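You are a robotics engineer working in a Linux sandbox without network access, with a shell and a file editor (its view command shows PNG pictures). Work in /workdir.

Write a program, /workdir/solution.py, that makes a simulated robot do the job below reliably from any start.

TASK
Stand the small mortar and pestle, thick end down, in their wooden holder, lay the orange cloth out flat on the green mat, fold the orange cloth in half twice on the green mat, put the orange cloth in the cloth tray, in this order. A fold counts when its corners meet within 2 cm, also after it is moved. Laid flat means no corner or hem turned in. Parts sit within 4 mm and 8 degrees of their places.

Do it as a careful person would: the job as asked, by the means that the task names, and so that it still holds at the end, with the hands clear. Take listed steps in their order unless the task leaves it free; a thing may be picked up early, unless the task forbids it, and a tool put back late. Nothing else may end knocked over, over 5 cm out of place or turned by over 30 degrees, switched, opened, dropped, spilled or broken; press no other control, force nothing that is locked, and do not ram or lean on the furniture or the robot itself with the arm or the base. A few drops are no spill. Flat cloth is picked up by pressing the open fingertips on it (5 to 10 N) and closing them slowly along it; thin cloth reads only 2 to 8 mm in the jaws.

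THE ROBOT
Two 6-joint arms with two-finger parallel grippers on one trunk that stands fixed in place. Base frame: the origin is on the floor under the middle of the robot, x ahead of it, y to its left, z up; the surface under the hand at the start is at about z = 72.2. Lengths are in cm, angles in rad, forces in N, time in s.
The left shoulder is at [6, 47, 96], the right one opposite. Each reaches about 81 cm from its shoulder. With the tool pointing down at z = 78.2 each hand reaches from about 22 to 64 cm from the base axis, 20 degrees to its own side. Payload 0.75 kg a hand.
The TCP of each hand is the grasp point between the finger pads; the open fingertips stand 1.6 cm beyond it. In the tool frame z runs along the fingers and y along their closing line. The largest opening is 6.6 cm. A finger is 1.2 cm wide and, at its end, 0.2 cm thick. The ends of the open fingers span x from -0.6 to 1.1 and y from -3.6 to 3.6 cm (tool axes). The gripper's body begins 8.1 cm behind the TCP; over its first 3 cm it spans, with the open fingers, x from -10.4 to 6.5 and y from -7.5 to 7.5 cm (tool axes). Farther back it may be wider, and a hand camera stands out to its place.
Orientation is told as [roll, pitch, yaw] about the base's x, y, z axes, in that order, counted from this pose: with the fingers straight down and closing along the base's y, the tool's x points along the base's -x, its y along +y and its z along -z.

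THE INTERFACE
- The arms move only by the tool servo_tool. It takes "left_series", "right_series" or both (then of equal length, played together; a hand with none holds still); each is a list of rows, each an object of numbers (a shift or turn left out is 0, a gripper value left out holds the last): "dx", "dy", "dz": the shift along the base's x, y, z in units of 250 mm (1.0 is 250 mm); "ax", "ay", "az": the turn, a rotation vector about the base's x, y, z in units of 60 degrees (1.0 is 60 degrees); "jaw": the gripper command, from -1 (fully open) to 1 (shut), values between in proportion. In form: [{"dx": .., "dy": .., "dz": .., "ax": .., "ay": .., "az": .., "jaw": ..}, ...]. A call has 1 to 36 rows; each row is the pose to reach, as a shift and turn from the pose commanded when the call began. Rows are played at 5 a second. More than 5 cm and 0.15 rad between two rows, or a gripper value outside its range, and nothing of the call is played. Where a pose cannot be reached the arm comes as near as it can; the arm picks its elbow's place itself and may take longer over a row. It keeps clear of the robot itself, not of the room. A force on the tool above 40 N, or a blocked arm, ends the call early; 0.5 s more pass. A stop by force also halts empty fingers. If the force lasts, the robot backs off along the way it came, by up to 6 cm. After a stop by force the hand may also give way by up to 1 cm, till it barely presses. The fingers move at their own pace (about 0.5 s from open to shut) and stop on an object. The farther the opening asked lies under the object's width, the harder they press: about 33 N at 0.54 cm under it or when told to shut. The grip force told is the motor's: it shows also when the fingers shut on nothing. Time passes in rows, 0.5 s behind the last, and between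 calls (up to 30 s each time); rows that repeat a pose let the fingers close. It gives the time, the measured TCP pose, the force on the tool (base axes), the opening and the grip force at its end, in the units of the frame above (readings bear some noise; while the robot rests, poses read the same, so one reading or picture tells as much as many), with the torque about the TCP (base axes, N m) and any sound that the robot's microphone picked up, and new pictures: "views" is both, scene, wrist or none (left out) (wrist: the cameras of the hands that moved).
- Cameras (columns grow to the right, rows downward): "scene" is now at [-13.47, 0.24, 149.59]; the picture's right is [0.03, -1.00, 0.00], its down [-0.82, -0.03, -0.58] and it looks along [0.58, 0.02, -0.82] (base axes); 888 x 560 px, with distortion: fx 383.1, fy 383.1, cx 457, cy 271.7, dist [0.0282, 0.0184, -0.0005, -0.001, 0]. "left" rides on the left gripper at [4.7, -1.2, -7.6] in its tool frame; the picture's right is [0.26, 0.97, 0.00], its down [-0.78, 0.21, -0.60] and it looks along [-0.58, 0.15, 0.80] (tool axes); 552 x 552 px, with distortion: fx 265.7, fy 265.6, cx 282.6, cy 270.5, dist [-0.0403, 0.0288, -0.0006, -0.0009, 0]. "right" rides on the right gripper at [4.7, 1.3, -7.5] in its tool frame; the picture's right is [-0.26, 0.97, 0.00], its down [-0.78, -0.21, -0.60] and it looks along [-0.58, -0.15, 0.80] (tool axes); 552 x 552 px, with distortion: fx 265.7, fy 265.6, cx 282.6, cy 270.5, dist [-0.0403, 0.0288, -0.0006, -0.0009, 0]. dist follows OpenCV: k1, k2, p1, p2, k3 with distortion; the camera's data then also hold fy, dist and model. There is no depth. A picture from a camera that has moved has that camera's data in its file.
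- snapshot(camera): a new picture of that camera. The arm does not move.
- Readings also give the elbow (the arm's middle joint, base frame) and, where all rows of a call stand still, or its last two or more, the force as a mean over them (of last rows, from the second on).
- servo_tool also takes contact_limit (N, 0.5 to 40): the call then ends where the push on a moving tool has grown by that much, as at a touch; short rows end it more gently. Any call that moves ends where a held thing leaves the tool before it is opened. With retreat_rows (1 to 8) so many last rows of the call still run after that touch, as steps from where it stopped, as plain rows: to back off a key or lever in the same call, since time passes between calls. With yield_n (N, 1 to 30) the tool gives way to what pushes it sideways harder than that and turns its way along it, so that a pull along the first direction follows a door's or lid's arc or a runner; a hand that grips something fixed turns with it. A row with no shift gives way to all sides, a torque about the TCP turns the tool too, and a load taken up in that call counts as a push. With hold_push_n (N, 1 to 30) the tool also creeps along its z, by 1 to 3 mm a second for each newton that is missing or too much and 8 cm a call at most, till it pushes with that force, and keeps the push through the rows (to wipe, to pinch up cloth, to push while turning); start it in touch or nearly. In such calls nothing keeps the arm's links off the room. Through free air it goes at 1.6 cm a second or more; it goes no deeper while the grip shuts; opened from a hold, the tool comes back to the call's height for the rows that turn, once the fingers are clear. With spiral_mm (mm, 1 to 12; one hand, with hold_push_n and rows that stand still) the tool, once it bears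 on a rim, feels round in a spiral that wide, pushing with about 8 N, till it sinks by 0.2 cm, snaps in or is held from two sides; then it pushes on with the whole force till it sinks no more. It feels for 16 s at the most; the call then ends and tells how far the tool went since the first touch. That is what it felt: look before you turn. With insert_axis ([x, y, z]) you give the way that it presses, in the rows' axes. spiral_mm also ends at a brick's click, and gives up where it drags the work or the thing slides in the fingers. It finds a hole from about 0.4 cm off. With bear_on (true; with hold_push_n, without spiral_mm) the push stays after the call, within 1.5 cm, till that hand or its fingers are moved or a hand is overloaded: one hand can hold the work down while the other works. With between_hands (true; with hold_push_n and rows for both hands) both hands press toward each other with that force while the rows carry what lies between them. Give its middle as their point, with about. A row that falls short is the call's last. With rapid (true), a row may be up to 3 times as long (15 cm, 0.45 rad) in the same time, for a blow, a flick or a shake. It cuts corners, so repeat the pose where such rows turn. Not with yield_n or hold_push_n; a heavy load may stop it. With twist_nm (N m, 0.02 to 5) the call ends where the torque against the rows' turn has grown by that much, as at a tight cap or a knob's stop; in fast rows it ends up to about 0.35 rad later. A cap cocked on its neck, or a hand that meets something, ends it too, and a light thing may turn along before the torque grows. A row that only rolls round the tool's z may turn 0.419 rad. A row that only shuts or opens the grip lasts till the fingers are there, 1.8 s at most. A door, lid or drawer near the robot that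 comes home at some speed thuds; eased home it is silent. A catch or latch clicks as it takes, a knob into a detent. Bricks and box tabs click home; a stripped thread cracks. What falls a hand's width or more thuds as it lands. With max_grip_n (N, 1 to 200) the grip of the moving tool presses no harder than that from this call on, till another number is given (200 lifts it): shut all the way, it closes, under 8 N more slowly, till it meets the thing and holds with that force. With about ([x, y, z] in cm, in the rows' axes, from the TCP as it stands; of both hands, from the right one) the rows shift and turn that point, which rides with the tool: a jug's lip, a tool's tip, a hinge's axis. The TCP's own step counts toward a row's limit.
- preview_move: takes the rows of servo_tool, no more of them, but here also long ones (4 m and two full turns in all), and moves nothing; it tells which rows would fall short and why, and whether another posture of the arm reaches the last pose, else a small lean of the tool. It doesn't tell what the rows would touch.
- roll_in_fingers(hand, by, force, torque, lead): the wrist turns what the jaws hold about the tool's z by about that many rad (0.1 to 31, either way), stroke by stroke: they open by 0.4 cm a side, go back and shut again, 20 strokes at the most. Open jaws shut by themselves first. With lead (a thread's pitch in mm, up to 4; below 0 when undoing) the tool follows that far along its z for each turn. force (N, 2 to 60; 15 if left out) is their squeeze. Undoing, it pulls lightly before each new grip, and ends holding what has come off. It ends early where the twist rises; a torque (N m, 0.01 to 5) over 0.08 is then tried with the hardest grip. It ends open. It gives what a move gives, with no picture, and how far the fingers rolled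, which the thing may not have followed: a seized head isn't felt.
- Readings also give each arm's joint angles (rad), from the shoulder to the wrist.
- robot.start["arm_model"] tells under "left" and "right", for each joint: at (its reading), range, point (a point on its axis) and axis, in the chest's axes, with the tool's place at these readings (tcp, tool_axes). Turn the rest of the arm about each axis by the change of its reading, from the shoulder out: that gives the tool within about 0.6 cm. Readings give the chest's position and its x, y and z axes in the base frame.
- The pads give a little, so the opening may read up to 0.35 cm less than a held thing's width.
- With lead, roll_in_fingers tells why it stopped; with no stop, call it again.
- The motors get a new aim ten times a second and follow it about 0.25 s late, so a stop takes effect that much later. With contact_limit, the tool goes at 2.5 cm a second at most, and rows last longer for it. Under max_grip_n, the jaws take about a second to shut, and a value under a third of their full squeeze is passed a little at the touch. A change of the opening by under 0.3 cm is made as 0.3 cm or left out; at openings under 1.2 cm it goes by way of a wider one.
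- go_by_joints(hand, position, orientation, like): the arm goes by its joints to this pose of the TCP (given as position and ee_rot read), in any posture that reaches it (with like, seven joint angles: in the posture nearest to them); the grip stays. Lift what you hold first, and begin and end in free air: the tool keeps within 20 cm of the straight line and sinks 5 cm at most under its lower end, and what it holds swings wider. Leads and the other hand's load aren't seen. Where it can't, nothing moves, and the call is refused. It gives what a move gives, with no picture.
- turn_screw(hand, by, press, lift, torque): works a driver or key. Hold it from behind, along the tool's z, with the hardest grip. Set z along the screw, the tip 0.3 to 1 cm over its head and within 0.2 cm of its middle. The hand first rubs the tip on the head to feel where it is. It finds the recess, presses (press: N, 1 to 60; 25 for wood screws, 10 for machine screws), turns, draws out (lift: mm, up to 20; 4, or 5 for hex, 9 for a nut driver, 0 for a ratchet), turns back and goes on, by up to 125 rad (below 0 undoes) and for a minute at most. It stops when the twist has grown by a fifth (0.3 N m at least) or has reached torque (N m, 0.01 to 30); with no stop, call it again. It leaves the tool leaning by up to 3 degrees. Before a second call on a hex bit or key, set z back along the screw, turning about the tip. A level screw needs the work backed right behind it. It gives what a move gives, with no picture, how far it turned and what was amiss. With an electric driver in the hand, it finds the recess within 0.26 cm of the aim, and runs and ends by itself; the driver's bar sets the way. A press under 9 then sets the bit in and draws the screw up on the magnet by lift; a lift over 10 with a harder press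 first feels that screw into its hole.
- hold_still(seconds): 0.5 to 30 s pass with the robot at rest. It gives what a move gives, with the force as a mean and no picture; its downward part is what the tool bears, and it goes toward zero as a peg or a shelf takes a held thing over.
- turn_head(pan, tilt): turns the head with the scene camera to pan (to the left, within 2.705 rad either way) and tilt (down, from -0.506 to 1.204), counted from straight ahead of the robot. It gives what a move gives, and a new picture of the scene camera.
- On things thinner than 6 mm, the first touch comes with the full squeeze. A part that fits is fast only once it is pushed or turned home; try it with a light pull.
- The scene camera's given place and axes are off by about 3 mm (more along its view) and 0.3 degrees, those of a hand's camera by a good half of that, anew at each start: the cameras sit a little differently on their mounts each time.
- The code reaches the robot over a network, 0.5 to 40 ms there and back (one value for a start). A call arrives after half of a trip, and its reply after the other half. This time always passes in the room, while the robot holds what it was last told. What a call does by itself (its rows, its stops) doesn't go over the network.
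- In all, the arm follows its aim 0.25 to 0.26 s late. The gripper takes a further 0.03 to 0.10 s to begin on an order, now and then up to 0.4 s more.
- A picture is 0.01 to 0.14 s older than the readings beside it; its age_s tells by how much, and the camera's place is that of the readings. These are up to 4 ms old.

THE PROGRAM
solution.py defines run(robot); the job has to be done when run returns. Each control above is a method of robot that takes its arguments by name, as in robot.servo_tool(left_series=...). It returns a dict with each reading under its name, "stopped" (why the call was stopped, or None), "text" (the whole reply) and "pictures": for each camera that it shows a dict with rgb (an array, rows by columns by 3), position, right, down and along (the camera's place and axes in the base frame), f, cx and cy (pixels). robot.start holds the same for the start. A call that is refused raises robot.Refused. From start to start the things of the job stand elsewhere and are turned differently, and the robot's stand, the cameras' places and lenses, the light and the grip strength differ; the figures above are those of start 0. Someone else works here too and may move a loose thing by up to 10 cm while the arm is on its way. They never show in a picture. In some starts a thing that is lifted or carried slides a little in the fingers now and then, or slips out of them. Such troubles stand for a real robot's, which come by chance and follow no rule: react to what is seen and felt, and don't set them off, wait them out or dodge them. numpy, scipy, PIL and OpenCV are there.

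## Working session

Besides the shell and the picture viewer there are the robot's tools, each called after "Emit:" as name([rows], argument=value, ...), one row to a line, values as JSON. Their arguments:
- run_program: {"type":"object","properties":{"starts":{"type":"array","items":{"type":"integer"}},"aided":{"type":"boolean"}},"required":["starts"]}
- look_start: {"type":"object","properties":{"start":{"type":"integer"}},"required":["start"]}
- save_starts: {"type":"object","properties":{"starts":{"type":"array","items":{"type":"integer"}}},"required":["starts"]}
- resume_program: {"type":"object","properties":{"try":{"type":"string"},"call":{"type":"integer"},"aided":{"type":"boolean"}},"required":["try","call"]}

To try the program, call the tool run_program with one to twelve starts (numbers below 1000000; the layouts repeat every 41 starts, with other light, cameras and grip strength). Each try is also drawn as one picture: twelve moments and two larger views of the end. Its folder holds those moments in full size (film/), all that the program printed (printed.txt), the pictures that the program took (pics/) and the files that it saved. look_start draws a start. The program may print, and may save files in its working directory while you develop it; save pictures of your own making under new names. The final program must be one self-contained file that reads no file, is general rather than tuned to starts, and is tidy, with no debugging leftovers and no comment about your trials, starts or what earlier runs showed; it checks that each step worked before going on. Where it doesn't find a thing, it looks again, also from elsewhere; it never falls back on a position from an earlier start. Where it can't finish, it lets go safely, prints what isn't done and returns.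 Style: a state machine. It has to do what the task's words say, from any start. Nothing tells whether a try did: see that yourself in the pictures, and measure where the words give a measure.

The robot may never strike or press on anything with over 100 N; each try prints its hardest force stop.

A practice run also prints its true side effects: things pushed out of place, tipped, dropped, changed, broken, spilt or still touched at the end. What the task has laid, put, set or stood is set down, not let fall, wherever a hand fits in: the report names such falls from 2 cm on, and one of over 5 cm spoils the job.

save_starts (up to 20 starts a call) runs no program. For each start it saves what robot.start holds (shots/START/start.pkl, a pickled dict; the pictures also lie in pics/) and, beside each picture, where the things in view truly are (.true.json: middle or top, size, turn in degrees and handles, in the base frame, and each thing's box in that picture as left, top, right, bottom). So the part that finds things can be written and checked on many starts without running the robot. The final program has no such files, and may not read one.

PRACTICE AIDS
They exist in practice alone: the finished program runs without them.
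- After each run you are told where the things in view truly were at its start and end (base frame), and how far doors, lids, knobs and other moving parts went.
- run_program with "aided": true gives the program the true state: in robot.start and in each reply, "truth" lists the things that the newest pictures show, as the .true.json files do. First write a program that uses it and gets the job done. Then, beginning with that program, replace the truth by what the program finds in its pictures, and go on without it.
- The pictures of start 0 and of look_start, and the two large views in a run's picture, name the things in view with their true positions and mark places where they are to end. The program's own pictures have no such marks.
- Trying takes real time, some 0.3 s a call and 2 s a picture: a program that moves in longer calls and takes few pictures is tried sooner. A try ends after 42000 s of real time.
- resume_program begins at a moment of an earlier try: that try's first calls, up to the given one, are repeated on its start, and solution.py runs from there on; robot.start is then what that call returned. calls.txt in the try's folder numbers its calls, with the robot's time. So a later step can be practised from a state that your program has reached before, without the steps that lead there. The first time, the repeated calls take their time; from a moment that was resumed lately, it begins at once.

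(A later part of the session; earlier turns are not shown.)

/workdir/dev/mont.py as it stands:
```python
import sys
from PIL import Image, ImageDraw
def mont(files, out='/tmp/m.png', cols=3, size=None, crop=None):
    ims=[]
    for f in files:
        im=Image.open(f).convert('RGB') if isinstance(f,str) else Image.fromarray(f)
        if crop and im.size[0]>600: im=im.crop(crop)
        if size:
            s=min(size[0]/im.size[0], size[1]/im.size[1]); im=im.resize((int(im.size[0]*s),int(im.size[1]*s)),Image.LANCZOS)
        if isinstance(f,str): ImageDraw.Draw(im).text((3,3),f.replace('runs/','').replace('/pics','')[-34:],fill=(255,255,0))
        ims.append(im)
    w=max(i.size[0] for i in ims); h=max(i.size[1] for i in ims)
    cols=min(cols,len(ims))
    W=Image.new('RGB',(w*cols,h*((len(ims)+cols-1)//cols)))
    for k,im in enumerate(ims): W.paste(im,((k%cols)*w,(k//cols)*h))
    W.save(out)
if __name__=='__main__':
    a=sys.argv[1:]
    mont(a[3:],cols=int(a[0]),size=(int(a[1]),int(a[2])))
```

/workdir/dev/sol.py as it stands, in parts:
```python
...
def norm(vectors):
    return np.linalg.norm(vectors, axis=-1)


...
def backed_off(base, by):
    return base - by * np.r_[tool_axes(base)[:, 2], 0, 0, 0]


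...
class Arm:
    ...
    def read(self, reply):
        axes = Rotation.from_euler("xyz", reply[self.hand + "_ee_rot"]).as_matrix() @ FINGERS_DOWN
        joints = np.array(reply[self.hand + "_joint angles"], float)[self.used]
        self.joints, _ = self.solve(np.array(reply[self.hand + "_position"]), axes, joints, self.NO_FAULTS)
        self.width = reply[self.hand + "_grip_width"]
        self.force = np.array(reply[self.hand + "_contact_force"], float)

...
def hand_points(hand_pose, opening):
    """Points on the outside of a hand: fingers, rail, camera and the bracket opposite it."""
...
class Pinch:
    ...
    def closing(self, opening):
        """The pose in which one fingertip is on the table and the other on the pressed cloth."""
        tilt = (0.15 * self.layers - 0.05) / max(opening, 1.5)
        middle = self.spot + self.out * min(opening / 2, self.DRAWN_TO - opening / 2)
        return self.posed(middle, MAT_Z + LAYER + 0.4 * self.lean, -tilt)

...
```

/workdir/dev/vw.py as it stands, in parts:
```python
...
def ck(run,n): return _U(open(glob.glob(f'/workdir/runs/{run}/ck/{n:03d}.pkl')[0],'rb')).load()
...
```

```bash
cd /workdir && cat src/10_core.py
```

```text
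from functools import partial
from itertools import product

import cv2
import numpy as np
from scipy.ndimage import gaussian_filter1d
from scipy.optimize import least_squares, minimize
from scipy.spatial.transform import Rotation

cv2.setNumThreads(1)

# Lengths are in cm and angles in rad, in the base frame.
MAT_Z = 72.2
TABLE_Z = 72.0
TABLE_HALF = np.array([21.0, 52.0])
MAT_HALF = np.array([20.0, 21.0])
MAT_LINE_INSET = 0.85
DECK_X = 18.0
DECK_Z = 84.3
DECK_UNDERSIDE = 77.0
AHEAD = np.array([1.0, 0.0])
UP = np.array([0.0, 0.0, 1.0])

HANDS = ("left", "right")
SIDE = {"left": 1.0, "right": -1.0}
OTHER = {"left": "right", "right": "left"}
FULL_OPENING = 6.6
FINGERTIP = np.array([0.3, 0.0, 1.6])
FINGER_OUTLINE = np.array([[0.53, 4.5, 1.6], [0.84, 3.3, 1.6], [-0.15, 3.3, 1.6], [-1.46, 4.0, 1.6]])
FINGERS_DOWN = np.diag([-1.0, 1.0, -1.0])
JOINT_FRICTION = np.array([0.0028, 0.005, 0.0075, 0.003, 0.003, 0.003])
SHOULDER_FRICTION_PER_CM = 0.00017
SHOULDER_SAG_PER_CM = 0.0003
ROW_TIME = 0.2
ROW_FIELDS = ("dx", "dy", "dz", "ax", "ay", "az", "jaw")
ROW_UNITS = np.repeat([25.0, np.pi / 3, -FULL_OPENING / 2], [3, 3, 1])
MAX_ROWS = 36


class Trouble(Exception):
    """A step did not come out as intended."""


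# What the geometry raises over a picture that makes no sense.
MISREADINGS = (ValueError, IndexError, cv2.error)


# ---------------------------------------------------------------- geometry

def turn(vector):
    return cv2.Rodrigues(np.asarray(vector, float))[0]


def turn_between(new, old):
    return Rotation.from_matrix(new @ old.T).as_rotvec()


def norm(vectors):
    return np.linalg.norm(vectors, axis=-1)


def unit(vectors):
    return vectors / (norm(vectors)[..., None] + 1e-9)


def heading(angle):
    return np.stack([np.cos(angle), np.sin(angle)], -1)


def bearing(vectors):
    return np.arctan2(vectors[..., 1], vectors[..., 0])


def left_of(vectors):
    return np.stack([-vectors[..., 1], vectors[..., 0]], -1)


def turned(vectors, angle):
    return vectors * np.cos(angle) + left_of(vectors) * np.sin(angle)


def wrap(angle, period=2 * np.pi):
    return (angle + period / 2) % period - period / 2


def pose(xy, z, yaw=0.0, lean=(0.0, 0.0)):
    """Place of the point between the fingertips, yaw, and the way the fingers lean from straight down."""
    return np.array([xy[0], xy[1], z, yaw, lean[0], lean[1]], float)


def raised(base, by):
    return base + pose((0, 0), by)


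def shifted(base, by, lean=(0.0, 0.0)):
    return base + pose(by, 0, 0, lean)


def backed_off(base, by):
    return base - by * np.r_[tool_axes(base)[:, 2], 0, 0, 0]


def tool_axes(hand_pose):
    return turn([hand_pose[5], -hand_pose[4], 0]) @ turn([0, 0, hand_pose[3]]) @ FINGERS_DOWN


# ---------------------------------------------------------------- cameras and arms

class View:
    """A picture with the best known pose of its camera."""

    def __init__(self, picture):
        self.rgb = np.ascontiguousarray(picture["rgb"])
        self.place = np.array(picture["position"], float)
        axes = np.column_stack([picture["right"], picture["down"], picture["along"]])
        self.axes = Rotation.from_matrix(axes).as_matrix()
        self.focal = np.array([picture["f"], picture.get("fy", picture["f"])], float)
        self.middle = np.array([picture["cx"], picture["cy"]], float)
        self.distortion = np.array(picture.get("dist", np.zeros(5)), float)
        self.tool, self.cast = None, 0.0

    def rays(self, pixels):
        """Directions through pixels, in the camera's axes."""
        ideal = (np.asarray(pixels, float).reshape(-1, 1, 2) - self.middle) / self.focal
        flat = cv2.undistortPoints(ideal, np.eye(3), self.distortion).reshape(-1, 2)
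        return np.column_stack([flat, np.ones(len(flat))])

    def on_plane(self, pixels, z):
        rays = self.rays(pixels) @ self.axes.T
        return self.place[:2] + rays[:, :2] * ((z - self.place[2]) / np.minimum(rays[:, 2], -1e-3))[:, None]

    def pixels(self, points):
        local = (np.asarray(points, float) - self.place) @ self.axes
        depth = np.maximum(local[..., 2], 1e-3)
        x, y = np.clip(local[..., 0] / depth, -3, 3), np.clip(local[..., 1] / depth, -3, 3)
        k1, k2, p1, p2, k3 = self.distortion
        r2 = x * x + y * y
        radial = 1 + r2 * (k1 + r2 * (k2 + r2 * k3))
        u = x * radial + 2 * p1 * x * y + p2 * (r2 + 2 * x * x)
        v = y * radial + p1 * (r2 + 2 * y * y) + 2 * p2 * x * y
        return np.stack([u, v], -1) * self.focal + self.middle


class Arm:
    """Kinematics of one arm, with the faults that make it differ from its readings."""

    # Joint offsets, base shift, base tilt, link stretch, camera shift, camera turn.
    FAULT_SPREAD = np.repeat([0.04, 0.25, 0.005, 0.12, 0.2, 0.003], [6, 3, 2, 2, 3, 3])
    NO_FAULTS = np.zeros(len(FAULT_SPREAD))

    def __init__(self, hand, start):
        model = start["arm_model"][hand]
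        chest = np.array(start["chest position"], float)
        self.hand = hand
        self.used = [i for i, axis in enumerate(model["axis"]) if any(axis)]
        self.axis = unit(np.array(model["axis"], float)[self.used])
        self.point = np.array(model["point"], float)[self.used] + chest
        self.at = np.array(model["at"], float)[self.used]
        self.limits = np.array(model["range"], float)[self.used]
        self.tcp = np.array(model["tcp"], float) + chest
        self.axes = Rotation.from_matrix(np.array(model["tool_axes"], float).T).as_matrix()
        self.shoulder = self.point[1]
        self.faults, self.cast = self.NO_FAULTS.copy(), 0.0
        self.drift = np.zeros(6)
        self.read(start)
        camera = View(start["pictures"][hand])
        place, axes, _ = self.chain(self.joints, self.NO_FAULTS)
        self.mount = axes.T @ (camera.place - place), axes.T @ camera.axes
        self.goal = self.measured(0.0)
        self.opening = FULL_OPENING
        self.anchor(self.joints)

    def chain(self, joints, faults):
        """TCP, tool axes and Jacobian."""
        axes, shift = np.eye(3), np.zeros(3)
        hinges, pivots = np.empty((6, 3)), np.empty((6, 3))
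        for i, angle in enumerate(joints + faults[:6] - self.at):
            hinges[i], pivots[i] = axes @ self.axis[i], axes @ self.point[i] + shift
            axes = axes @ turn(self.axis[i] * angle)
            shift = pivots[i] - axes @ self.point[i]
        place = axes @ self.tcp + shift
        jacobian = np.vstack([np.cross(hinges, place - pivots).T, hinges.T])
        place = place + faults[11:13] @ unit(pivots[[2, 4]] - pivots[[1, 2]])
        tilt = turn([faults[9], faults[10], 0])
        return pivots[0] + faults[6:9] + tilt @ (place - pivots[0]), tilt @ axes @ self.axes, jacobian

    def solve(self, place, axes, joints, faults):
        """Joint angles near the given ones for a tool pose."""
        weight = np.repeat([1.0, 20.0], 3)
        for _ in range(40):
            at, now, jacobian = self.chain(joints, faults)
            miss = np.r_[place - at, turn_between(axes, now)] * weight
            if norm(miss) < 0.01:
                break
            jacobian = jacobian * weight[:, None]
            step = np.linalg.solve(jacobian.T @ jacobian + 0.5 * np.eye(6), jacobian.T @ miss)
            joints = joints + step / max(1.0, np.abs(step).max() / 0.3)
        return joints, norm(miss)

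    def joints_for(self, hand_pose, near):
        """Joint angles for a pose; only the wrist's roll may fall a little short of it."""
        axes = tool_axes(hand_pose)
        joints, miss = self.solve(hand_pose[:3] - axes @ FINGERTIP, axes, near, self.faults)
        possible = np.clip(joints, *(self.limits + (0.01, -0.01)).T)
        if miss > 0.3 or np.any(np.abs(joints - possible) > 0.01 + 0.3 * np.eye(6)[5]):
            raise Trouble(f"the {self.hand} hand cannot reach {hand_pose.round(1)}")
        return possible

    def reaches(self, hand_pose):
        """Whether the arm is neither stretched, nor at the shoulder's end, nor straight at the wrist in this pose."""
        upper, fore = norm(self.point[[2, 4]] - self.point[[1, 2]])
        fingers = tool_axes(hand_pose)[:, 2]
        wrist = hand_pose[:3] - (norm(self.tcp - self.point[4]) + FINGERTIP[2]) * fingers - self.shoulder
        span = norm(wrist)
        if span > upper + fore - 2.2:
            return False
        rise = np.arcsin(wrist[2] / span)
        rise += np.arccos(np.clip((upper ** 2 + span ** 2 - fore ** 2) / (2 * upper * span), -1, 1))
        forearm = unit(wrist - upper * np.r_[np.cos(rise) * unit(wrist[:2]), np.sin(rise)])
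        across = np.r_[left_of(unit(wrist[:2])), 0]
        return rise > 0.21 and np.cross(across, forearm) @ fingers + 0.6 * abs(across @ fingers) > 0.2

    def usual_joints(self, hand_pose):
        """Joint angles for a pose in the arm's usual posture, or None."""
        swing = -SIDE[self.hand] * bearing(self.outward(hand_pose))
        usual = np.array([swing, 0.6, 1.5, 0.0, 0.9, swing + SIDE[self.hand] * hand_pose[3]])
        try:
            return self.joints_for(hand_pose, usual)
        except Trouble:
            return None

    def can_take(self, hand_pose):
        """Whether the arm comes to this pose in its usual posture, clear of the joints' ends."""
        joints = self.usual_joints(hand_pose) if self.reaches(hand_pose) else None
        if joints is None:
            return False
        return abs(joints[3]) < 2.0 and 0.15 < joints[4] < self.limits[4, 1] - 0.1 and abs(joints[5]) < 2.9

    def outward(self, xy):
        return unit(np.asarray(xy[:2], float) - self.shoulder[:2])

    def within_reach(self, hand_pose):
        """The pose with the fingers leaning away from the shoulder, or toward it, as far as the reach calls for."""
        for lean in sorted(0.03 * np.arange(-25, 40), key=abs):
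            leaning = shifted(hand_pose, (0, 0), lean * self.outward(hand_pose))
            if self.reaches(leaning):
                return leaning
        raise Trouble(f"the {self.hand} hand cannot reach {hand_pose[:3].round(1)}")

    def read(self, reply):
        axes = Rotation.from_euler("xyz", reply[self.hand + "_ee_rot"]).as_matrix() @ FINGERS_DOWN
        joints = np.array(reply[self.hand + "_joint angles"], float)[self.used]
        self.joints, _ = self.solve(np.array(reply[self.hand + "_position"]), axes, joints, self.NO_FAULTS)
        self.width = reply[self.hand + "_grip_width"]
        self.force = np.array(reply[self.hand + "_contact_force"], float)

    def measured(self, near_yaw=None):
        """The pose that the hand has truly come to."""
        near_yaw = self.goal[3] if near_yaw is None else near_yaw
        place, axes, _ = self.chain(self.joints, self.faults)
        tip = place + axes @ FINGERTIP
        lean = unit(axes[:2, 2]) * np.arccos(np.clip(-axes[2, 2], -1, 1))
        upright = turn([-lean[1], lean[0], 0]) @ axes @ FINGERS_DOWN
        return pose(tip, tip[2], near_yaw + wrap(bearing(upright[:, 0]) - near_yaw), lean)

    def camera(self, joints, faults):
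        place, axes, _ = self.chain(joints, faults)
        return place + axes @ (self.mount[0] + faults[13:16]), axes @ turn(faults[16:19]) @ self.mount[1]

    def lag(self, joints):
        """How far friction and weight keep each joint from its command."""
        place, axes, _ = self.chain(joints, self.NO_FAULTS)
        lever = norm((place - 15 * axes[:, 2] - self.shoulder)[:2]) * np.eye(6)[1]
        return JOINT_FRICTION + SHOULDER_FRICTION_PER_CM * lever, SHOULDER_SAG_PER_CM * lever

    def command(self, joints):
        """The pose to command for the arm to come to these joints."""
        friction, sag = self.lag(joints)
        return self.chain(joints + friction * self.drift - sag, self.NO_FAULTS)[:2]

    def anchor(self, wanted):
        """Takes it that the arm, sent to the wanted joints, has come to rest in free air."""
        self.drift = np.clip(self.drift + (wanted - self.joints) / self.lag(self.joints)[0], -1, 1)
        self.aim = self.command(self.joints)

    def halt(self):
        """After a stop the robot commands the pose that it measures."""
        self.goal = self.measured()
        self.aim = self.chain(self.joints, self.NO_FAULTS)[:2]

    def commands(self, poses, pressing=False):
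        joints = self.joints
        for hand_pose in poses:
            before, joints = joints, self.joints_for(hand_pose, joints)
            if not pressing:
                self.drift = np.clip(self.drift + (joints - before) / 0.001, -1, 1)
            yield self.command(joints)


class Rig:
    """Moves the hands through true poses and takes pictures."""

    def __init__(self, robot):
        self.robot = robot
        self.arms = {hand: Arm(hand, robot.start) for hand in HANDS}
        self.scene_shift = np.zeros(3)

    def look(self, camera):
        reply = self.robot.snapshot(camera=camera)
        view = View(reply["pictures"][camera])
        if camera == "scene":
            view.place += self.scene_shift
        else:
            arm = self.arms[camera]
            if camera + "_position" in reply:
                arm.read(reply)
            view.place, view.axes = arm.camera(arm.joints, arm.faults)
            view.tool, view.cast = arm.chain(arm.joints, arm.faults)[:2], arm.cast
        return view

    def move(self, paths, speed=20.0, openings=None, touching=False, least_time=0.0, **options):
        """Takes hands through their waypoints together; returns why it was stopped, or None."""
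        paths = {hand: np.vstack([self.arms[hand].goal, path]) for hand, path in paths.items()}
        longest = max(map(len, paths.values()))
        paths = {hand: np.pad(path, ((0, longest - len(path)), (0, 0)), "edge") for hand, path in paths.items()}
        steps = np.array([np.diff(path, axis=0) for path in paths.values()])
        spans = np.maximum(norm(steps[..., :3]) / speed, norm(steps[..., 3:]) / 0.62).max(0) + 1e-6
        knots = np.r_[0, np.cumsum(spans)]
        count = int(np.ceil(max(knots[-1] + min(knots[-1], 0.4), least_time) / ROW_TIME))
        pace = np.minimum(np.minimum(np.arange(1, count + 1), np.arange(count, 0, -1)), 3)
        times = np.cumsum(pace) / pace.sum() * knots[-1]
        tracks = {}
        for hand, path in paths.items():
            poses = np.column_stack([np.interp(times, knots, column) for column in path.T])
            arm = self.arms[hand]
            widths = np.linspace(arm.opening, (openings or {}).get(hand, arm.opening), count + 1)[1:]
            tracks[hand] = [(*aim, width) for aim, width in zip(arm.commands(poses, "hold_push_n" in options), widths)]
        stopped = self.play(tracks, **options)
        for hand, path in paths.items():
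            arm = self.arms[hand]
            if not stopped:
                arm.goal = path[-1]
                if not touching:
                    arm.anchor(arm.joints_for(arm.goal, arm.joints))
        return stopped

    def play(self, tracks, **options):
        """Sends tracks of (place, axes, opening) in as many calls and rows as the robot's limits ask for."""
        arms = [self.arms[hand] for hand in tracks]
        ahead = list(zip(*tracks.values()))
        while ahead:
            rows = [np.array([np.r_[np.zeros(6), arm.opening] for arm in arms])]
            while ahead and len(rows) <= MAX_ROWS - 3 and norm(rows[-1][:, 3:6]).max() < 2.6:
                reached = ahead.pop(0)
                row = np.array([np.r_[place - arm.aim[0], turn_between(axes, arm.aim[1]), opening]
                                for arm, (place, axes, opening) in zip(arms, reached)])
                step = row - rows[-1]
                parts = 1 + int(max(norm(step[:, :3]).max() / 4.9, norm(step[:, 3:6]).max() / 0.147))
                rows += list(np.linspace(rows[-1], row, parts + 1)[1:])
            values = np.array(rows[1:]) / ROW_UNITS + np.eye(7)[6]
            reply = self.robot.servo_tool(**options, **{
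                arm.hand + "_series": [dict(zip(ROW_FIELDS, row)) for row in values[:, i].tolist()]
                for i, arm in enumerate(arms)})
            for arm, (place, axes, opening) in zip(arms, reached):
                arm.aim, arm.opening = (place, axes), opening
            for arm in self.arms.values():
                arm.read(reply)
            if reply["stopped"] or "out of reach" in reply["text"]:
                for arm in arms:
                    arm.halt()
                return reply["stopped"] or "a hand fell short"
        return None

    def allows(self, hand, poses):
        """Whether the robot lets a hand go through these poses, for all it knows of its own body."""
        arm, rows = self.arms[hand], []
        for hand_pose in poses:
            joints = arm.usual_joints(hand_pose)
            if joints is None:
                return False
            place, axes = arm.command(joints)
            row = np.r_[place - arm.aim[0], turn_between(axes, arm.aim[1])] / ROW_UNITS[:6]
            rows.append(dict(zip(ROW_FIELDS, row.tolist() + [-1])))
        return "short by" not in self.robot.preview_move(**{hand + "_series": rows})["text"]

    def grip(self, openings, steps=1, **options):
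        """Moves only the fingers."""
        tracks = {}
        for hand, opening in openings.items():
            arm = self.arms[hand]
            tracks[hand] = [(*arm.aim, width) for width in np.linspace(arm.opening, opening, steps + 1)[1:]]
        return self.play(tracks, **options)

    def settle(self, hands, within=0.15):
        """Works off what is left between the hands and their goals."""
        for _ in range(4):
            off = [hand for hand in hands if norm((self.arms[hand].measured() - self.arms[hand].goal)[:3]) > within]
            if not off:
                return
            self.move({hand: self.arms[hand].goal for hand in off})

    def wait(self, seconds):
        reply = self.robot.hold_still(seconds=seconds)
        for arm in self.arms.values():
            arm.read(reply)
```

```bash
cd /workdir && cat src/30_bench.py | sed -n 55,110p; grep -n -A16 "^def unload" src/45_stand.py; awk -F'[][ ]' '$2>=346 && $2<=366' runs/101_start247/log.txt | cut -c1-230; grep -H -E "no room|cloth is not where" runs/101_*/log.txt | cut -c6-100
```

```text
    def skyline(self, places, margin, ignoring):
        """Heights along a way that clear everything near it, with one rise and one fall."""
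        tops = np.max([self.covers(name, places, margin) * box[3] for name, box in self.boxes.items() if name != ignoring],
                      0, initial=MAT_Z)
        return np.minimum(np.maximum.accumulate(tops), np.maximum.accumulate(tops[::-1])[::-1])

    def has_room(self, hand_pose, opening, ignoring=("cloth",), spare=0.0):
        points = hand_points(hand_pose, opening)
        x, _, z = points.T
        blocked = (x < DECK_X + spare) & (z < DECK_Z)
        blocked |= x > self.mat[0] + MAT_HALF[0] + np.where(z < MAT_Z + 4, 4, 6.5) - spare
        blocked |= (z < MAT_Z + 1.5) & (norm(points - hand_pose[:3]) > 7)
        for name, box in self.boxes.items():
            if name not in ignoring:
                blocked |= self.covers(name, points, 0.7 + spare) & (z < box[3] + 0.7)
        return not blocked.any()


def parked(hand):
    return pose((28, 44 * SIDE[hand]), 98, -0.3 * SIDE[hand])


def reachable(rig, paths):
    return {hand: [rig.arms[hand].within_reach(each) for each in np.atleast_2d(path)] for hand, path in paths.items()}


def travel(rig, paths, **options):
    """A move that nothing should stop."""
    stopped = rig.move(reachable(rig, paths), **options)
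    if stopped:
        raise Trouble(stopped)


def holds(rig, hand, least_width=0.01):
    return rig.arms[hand].opening == 0 and rig.arms[hand].width > least_width


def withdraw(rig, hands=HANDS):
    """Takes open hands up and out of the scene camera's view."""
    paths = {}
    for hand in hands:
        now = rig.arms[hand].goal
        if norm(now - parked(hand)) > 0.5:
            paths[hand] = [backed_off(now, np.clip(82 - now[2], 0, 9)), parked(hand)]
    if paths:
        travel(rig, paths)


141:def unload(rig, hand):
142-    """Lowers whatever a hand holds till it rests, and lets it go."""
143-    arm = rig.arms[hand]
144-    height = arm.goal[2] - MAT_Z - 1.5
145-    if height > 1:
146-        set_down(rig, hand, arm.within_reach(raised(arm.goal, -height)), np.clip(height - 2.1, 0.0, 14.0))
147-    let_go(rig, hand, min(arm.width + 2.5, FULL_OPENING))
148-
149-
[346 t=514 r=784]   slide   <501> [44.05, 4.7] [43.58, 6.2] 1.53 -> None 
[347 t=514 r=785] LOOK 829 [[31.8, 24.05, 31.39, 29.11], [-0.27, -0.8, -0.61, -2.06]] ([[59.6, 14.1, 72.3], [30.1, 21.1, 73.9], [26.6, -6.3, 72.3], [58.0, -8.4, 72.5]], 0.83, 75.3)
[347 t=514 r=785] checkpoint spread
[350 t=522 r=790]   tip_near   [27.23, -6.3] -> [26.93, -6.32] 
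[351 t=522 r=791]   tip_near   [58.6, -8.25] -> [58.42, -8.65] 
[354 t=533 r=813]   work_fingers  [3.3, 2.89, 2.47, 2.06, 1.65, 1.24, 0.83, 0.41, 0.0] 5.0 -> None ([('l', 0.26, (2, [1.0, -0.1, -0.9])), ('r', 0.18, (3, [0.5, -0.2, -1.8]))], [2.6, 2.6])
[355 t=534 r=817]   take_hems   [('P', 'l', [28.93, -5.21], [-0.06, -1.0], 0.1, 1), ('P', 'r', [56.74, -7.35], [-0.06, -1.0], -0.5, 1)] -> None 
[355 t=534 r=817] checkpoint lay_from_side
[355 t=534 r=817] TROUBLE Trouble the right hand cannot reach [ 20.8  -7.  104.    1.6   0.   -0.4] @ lay_from_side carry move commands joints_for
[356 t=534 r=818] checkpoint recover
[358 t=538 r=826] STOPPED stopped in row 7 (right hand): the force on the tool passed its limit at 40 N (the readings are from after the stop) (hand on the other arm); the commanded pose is now the measured one
[358 t=538 r=826] TROUBLE Trouble stopped in row 7 (right hand): the force on the tool passed its limit at 40 N (the readings are from after the stop) (hand on the other arm); the commanded pose is now the measured one @ recover w
[359 t=538 r=827] checkpoint recover
101_start231/log.txt:[246 t=363 r=549] TROUBLE Trouble there is no room to take the cloth @ spr
101_start231/log.txt:[1072 t=2108 r=4996] TROUBLE Trouble the cloth is not where it was @ sprea
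101_start232/log.txt:[964 t=1808 r=4417] TROUBLE Trouble the cloth is not where it was @ spread
101_start247/log.txt:[1567 t=3203 r=6840] TROUBLE Trouble there is no room to take the cloth @ 
101_start248/log.txt:[730 t=1247 r=2437] TROUBLE Trouble there is no room to take the cloth @ s
101_start248/log.txt:[1146 t=2089 r=4737] TROUBLE Trouble there is no room to take the cloth @ 
101_start249/log.txt:[1678 t=3346 r=6774] TROUBLE Trouble the cloth is not where it was @ sprea
101_start250/log.txt:[809 t=1502 r=3418] TROUBLE Trouble the cloth is not where it was @ spread
101_start250/log.txt:[1560 t=3025 r=6727] TROUBLE Trouble there is no room to take the cloth @ 
```

```bash
cd /workdir && grep -E "^ *\[?35[5-9]" runs/101_start247/trace.txt | cut -c1-330; python3 dev/vw.py 2 552 '101_start247:356*' '101_start247:359*'; sed -n 1,22p src/30_bench.py
```

```text
355 servo_tool 534.2 | l [29.19, -4.06, 75.27] F[4.4, -11.6, -5.8] w0.26 | r [55.86, -6.71, 74.74] F[12.8, 13.3, -7.0] w0.18 
356 snapshot None scene
357 servo_tool 535.9 | r [55.72, -6.75, 74.66] F[8.2, 7.5, -6.6] w6.58 
358 servo_tool 537.7 | r [50.43, -12.52, 81.14] F[-8.0, -7.5, 1.1] w6.58 
359 snapshot None scene
# ---------------------------------------------------------------- room for the hands

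def hand_points(hand_pose, opening):
    """Points on the outside of a hand: fingers, rail, camera and the bracket opposite it."""
    half = opening / 2
    side = [(x, half + 0.3, 1.6) for x in (-0.5, 1.1)] + [(x, half + 0.9, -1.0) for x in (-1.0, 1.3)]
    side += [(x, half + 2.2, -7.0) for x in (-1.5, 1.5)] + [(x, 7.5, z) for x in (-2, 2) for z in (-8.1, -10)]
    side += [(6.5, 3, -8.1), (5.5, 3, -6.8), (6.5, 3, -12), (-10.4, 2.5, -9), (-10.4, 2.5, -13), (-6, 2.5, -9)]
    points = np.vstack([side, np.array(side) * (1, -1, 1)])
    return hand_pose[:3] + (points - FINGERTIP) @ tool_axes(hand_pose).T


def hands_apart(poses):
    first, second = (hand_points(hand_pose, FULL_OPENING) for hand_pose in poses)
    return norm(first[:, None] - second).min() > 4.5 and (first.mean(0) - second.mean(0))[:2] @ (poses[0] - poses[1])[:2] > 0


class Bench:
    """What is known to stand on the table, as boxes of middle, yaw, half sizes and top."""

    def __init__(self, mat):
        self.mat = mat
```

View /tmp/m.png

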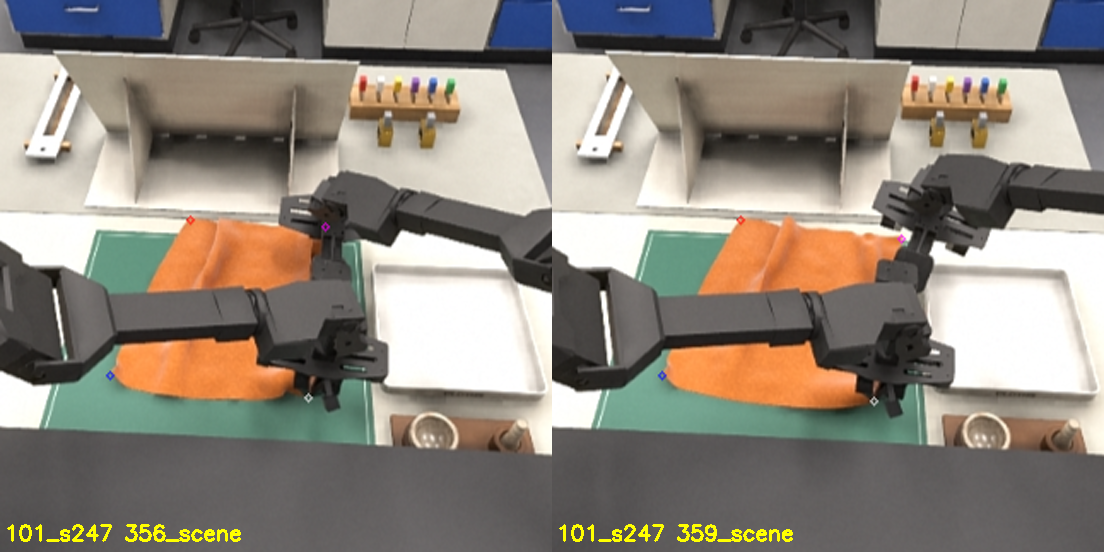

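```bash
cd /workdir/dev && cat > h3.py <<'E'
from vw import *
import re
n=0
for d in sorted(glob.glob('/workdir/runs/101*')):
    for m in re.finditer(r'\[(\d+) .*checkpoint lay_from_side',open(d+'/log.txt').read()):
        job,_=ck(os.path.basename(d),int(m[1])); P=job.pinches; n+=1
        def dist(a,b):
            f,s=(hand_points(backed_off(p.closing(0.0),k),6.6) for p,k in zip(P,(a,b))); return norm(f[:,None]-s).min()
        D=[dist(a,b) for a,b in product((0,7),repeat=2)]
        if min(D)<4.5 or min(p.lean for p in P)<-0.35: print(d[-3:],m[1],np.round(D,1),[round(float(p.lean),2) for p in P],[p.facing for p in P])
print(n)
E
python3 h3.py
```

```text
229 459 [3.8 5.3 5.3 4.6] [0.06, 0.06] [1, 1]
229 932 [ 6.   3.3 10.9  4.3] [0.1, -0.42] [1, -1]
229 985 [2.3 4.2 4.2 3.1] [0.06, 0.06] [1, 1]
229 1053 [4.4 5.8 5.8 5.2] [0.06, 0.06] [1, 1]
229 1327 [4.2 7.1 6.7 6.7] [0.06, 0.3] [1, -1]
229 1356 [ 5.1  2.3 11.2  5.1] [0.34, -0.38] [1, 1]
229 1646 [4.3 7.9 7.8 8.1] [0.28, 0.28] [-1, -1]
230 213 [4.  5.5 5.5 4.8] [0.06, 0.06] [1, 1]
230 382 [6.2 9.9 1.9 6.3] [-0.46, 0.38] [1, 1]
230 506 [4.  5.5 5.5 4.8] [0.06, 0.06] [1, 1]
230 715 [4.2 7.  7.1 6.9] [0.2, 0.2] [-1, -1]
230 783 [3.6 5.2 5.2 4.4] [0.06, 0.06] [1, 1]
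230 1165 [3.4 5.4 4.9 4.5] [0.06, 0.1] [1, 1]
230 1179 [4.2 5.7 5.7 5. ] [0.06, 0.06] [1, 1]
230 1233 [4.5 5.3 6.5 5.3] [0.06, 0.06] [1, -1]
231 215 [3.4 5.7 7.7 6.9] [0.28, 0.28] [1, -1]
231 229 [4.  4.8 6.2 4.8] [0.06, 0.06] [1, -1]
231 350 [2.4 3.3 5.  3.1] [0.06, 0.06] [1, -1]
231 439 [ 6.6 12.7  2.3  6.4] [-0.42, 0.34] [1, 1]
231 595 [3.3 6.9 7.  7.1] [0.28, 0.28] [-1, -1]
231 709 [2.4 4.3 4.3 3.2] [0.06, 0.06] [1, 1]
231 875 [2.7 4.5 4.5 3.6] [0.06, 0.06] [1, 1]
231 1145 [3.7 4.5 6.  4.5] [0.06, 0.06] [1, -1]
231 1244 [4.1 5.  6.2 4.9] [0.06, 0.06] [1, -1]
231 1292 [3.8 4.6 6.1 4.6] [0.06, 0.06] [1, -1]
231 1335 [3.6 5.3 5.2 4.5] [0.06, 0.06] [1, 1]
231 1371 [2.7 4.5 4.5 3.6] [0.06, 0.06] [1, 1]
231 1387 [4.4 5.8 5.8 5.2] [0.06, 0.06] [1, 1]
232 506 [2.2 3.2 4.9 2.9] [0.06, 0.06] [1, -1]
232 885 [4.7 5.7 4.2 1.9] [-0.26, -0.18] [1, -1]
232 1037 [3.5 4.4 5.9 4.3] [0.06, 0.06] [1, -1]
233 252 [4.4 5.7 8.9 6.9] [0.3, 0.06] [1, -1]
233 266 [ 6.7  4.  11.3  4.9] [0.1, -0.42] [1, -1]
233 989 [1.9 2.8 4.6 2.4] [0.06, 0.06] [1, -1]
233 1040 [3.7 6.6 6.6 6.5] [0.2, 0.2] [-1, -1]
233 1432 [ 7.1 10.9  4.8  5. ] [-0.38, 0.06] [-1, 1]
234 440 [4.2 7.  7.  6.9] [0.2, 0.2] [-1, -1]
234 626 [4.3 5.8 5.8 5.1] [0.06, 0.06] [1, 1]
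234 684 [2.8 4.6 4.6 3.7] [0.06, 0.06] [1, 1]
234 791 [3.1 8.1 1.3 1.5] [-0.42, 0.06] [1, -1]
234 827 [1.6 2.6 4.6 2.3] [0.06, 0.06] [1, -1]
234 883 [3.8 6.2 7.9 7.3] [0.28, 0.28] [1, -1]
234 958 [2.7 4.5 4.5 3.5] [0.06, 0.06] [1, 1]
234 1390 [1.1 3.5 3.5 2. ] [0.06, 0.06] [1, 1]
234 1527 [4.1 6.1 5.6 5.3] [0.06, 0.1] [1, 1]
246 472 [2.3 4.  4.2 3. ] [0.06, 0.06] [1, 1]
246 512 [4.4 6.3 7.8 7. ] [0.2, 0.2] [1, -1]
246 527 [ 5.9  1.7 11.6  5.9] [0.34, -0.42] [1, 1]
246 603 [3.  3.9 5.4 3.8] [0.06, 0.06] [1, -1]
246 1002 [2.7 4.5 4.5 3.5] [0.06, 0.06] [1, 1]
246 1153 [3.2 4.8 4.9 4. ] [0.06, 0.06] [1, 1]
246 1169 [2.2 6.  6.  6.1] [0.28, 0.28] [-1, -1]
246 1183 [ 4.   0.6 10.1  3.4] [0.06, -0.5] [1, -1]
246 1291 [4.4 5.9 5.9 5.2] [0.06, 0.06] [1, 1]
246 1318 [5.2 8.8 4.7 3.8] [-0.26, 0.06] [-1, 1]
246 1334 [3.5 6.1 4.3 4.5] [0.06, 0.1] [-1, 1]
246 1391 [3.7 5.2 5.3 4.5] [0.06, 0.06] [1, 1]
246 1507 [3.  4.8 4.7 3.8] [0.06, 0.06] [1, 1]
246 1559 [2.3 4.2 4.2 3.1] [0.06, 0.06] [1, 1]
247 355 [ 4.6  1.7 11.4  5.1] [0.1, -0.5] [1, 1]
247 478 [4.4 5.2 6.5 5.2] [0.06, 0.06] [1, -1]
247 526 [ 6.8  4.6 10.8  4.8] [0.06, -0.38] [1, -1]
247 578 [3.6 5.2 5.2 4.4] [0.06, 0.06] [1, 1]
247 987 [4.5 7.8 6.4 7.3] [0.06, 0.38] [-1, -1]
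247 1112 [3.6 4.5 5.9 4.4] [0.06, 0.06] [1, -1]
247 1276 [ 5.6  1.4 10.3  5.6] [0.38, -0.42] [1, 1]
248 325 [5.1 1.9 6.3 4.7] [0.26, -0.5] [1, 1]
248 345 [3.8 5.4 5.3 4.6] [0.06, 0.06] [1, 1]
248 375 [4.3 5.8 5.8 5.1] [0.06, 0.06] [1, 1]
248 905 [3.8 6.  4.7 4.6] [0.06, 0.06] [-1, 1]
248 919 [3.2 7.9 2.9 1.9] [-0.26, 0.06] [1, 1]
248 1352 [2.5 4.4 4.2 3.2] [0.06, 0.06] [1, 1]
248 1397 [3.6 5.2 5.3 4.5] [0.06, 0.06] [1, 1]
249 216 [4.3 5.9 5.9 5.2] [0.06, 0.06] [-1, -1]
249 232 [3.  6.7 6.7 6.9] [0.28, 0.28] [-1, -1]
249 259 [3.  5.4 7.7 7.1] [0.36, 0.36] [1, -1]
249 354 [3.7 8.4 1.  1.6] [-0.5, 0.06] [-1, -1]
249 387 [5.8 4.7 9.5 4.2] [0.06, -0.3] [1, -1]
249 453 [1.9 3.9 3.9 2.7] [0.06, 0.06] [1, 1]
249 537 [3.9 5.5 5.5 4.8] [0.06, 0.06] [1, 1]
249 583 [1.9 4.  4.  2.8] [0.06, 0.06] [1, 1]
249 742 [2.3 3.2 5.  3. ] [0.06, 0.06] [1, -1]
249 823 [4.3 6.6 5.7 5.7] [0.06, 0.14] [1, 1]
249 843 [5.3 8.3 4.9 4.5] [-0.18, 0.06] [-1, 1]
249 939 [4.5 5.9 5.9 5.3] [0.06, 0.06] [1, 1]
249 979 [2.6 4.4 4.4 3.4] [0.06, 0.06] [1, 1]
249 1433 [4.3 5.8 5.8 5.2] [0.06, 0.06] [1, 1]
249 1513 [3.8 5.4 5.4 4.7] [0.06, 0.06] [1, 1]
249 1533 [4.1 5.6 5.6 4.9] [0.06, 0.06] [1, 1]
249 1746 [4.  5.3 5.5 4.7] [0.06, 0.06] [1, 1]
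250 381 [3.8 4.7 6.1 4.6] [0.06, 0.06] [1, -1]
250 395 [5.2 3.1 9.7 3.3] [0.06, -0.38] [1, -1]
250 636 [2.9 9.1 1.2 2.1] [-0.34, 0.1] [1, 1]
250 834 [4.1 5.6 5.5 4.9] [0.06, 0.06] [1, 1]
250 850 [3.1 4.8 4.8 4. ] [0.06, 0.06] [1, 1]
250 1272 [4.3 8.5 5.8 7.2] [0.06, 0.38] [1, 1]
250 1634 [3.7 6.1 7.8 7.2] [0.28, 0.28] [1, -1]
250 1654 [6.  4.7 9.2 4.1] [0.06, -0.34] [-1, 1]
251 339 [4.1 3.7 6.3 3.9] [0.06, -0.1] [1, 1]
251 435 [3.3 5.  5.  4.2] [0.06, 0.06] [1, 1]
251 827 [4.1 6.6 8.3 7.7] [0.28, 0.28] [1, -1]
320
```

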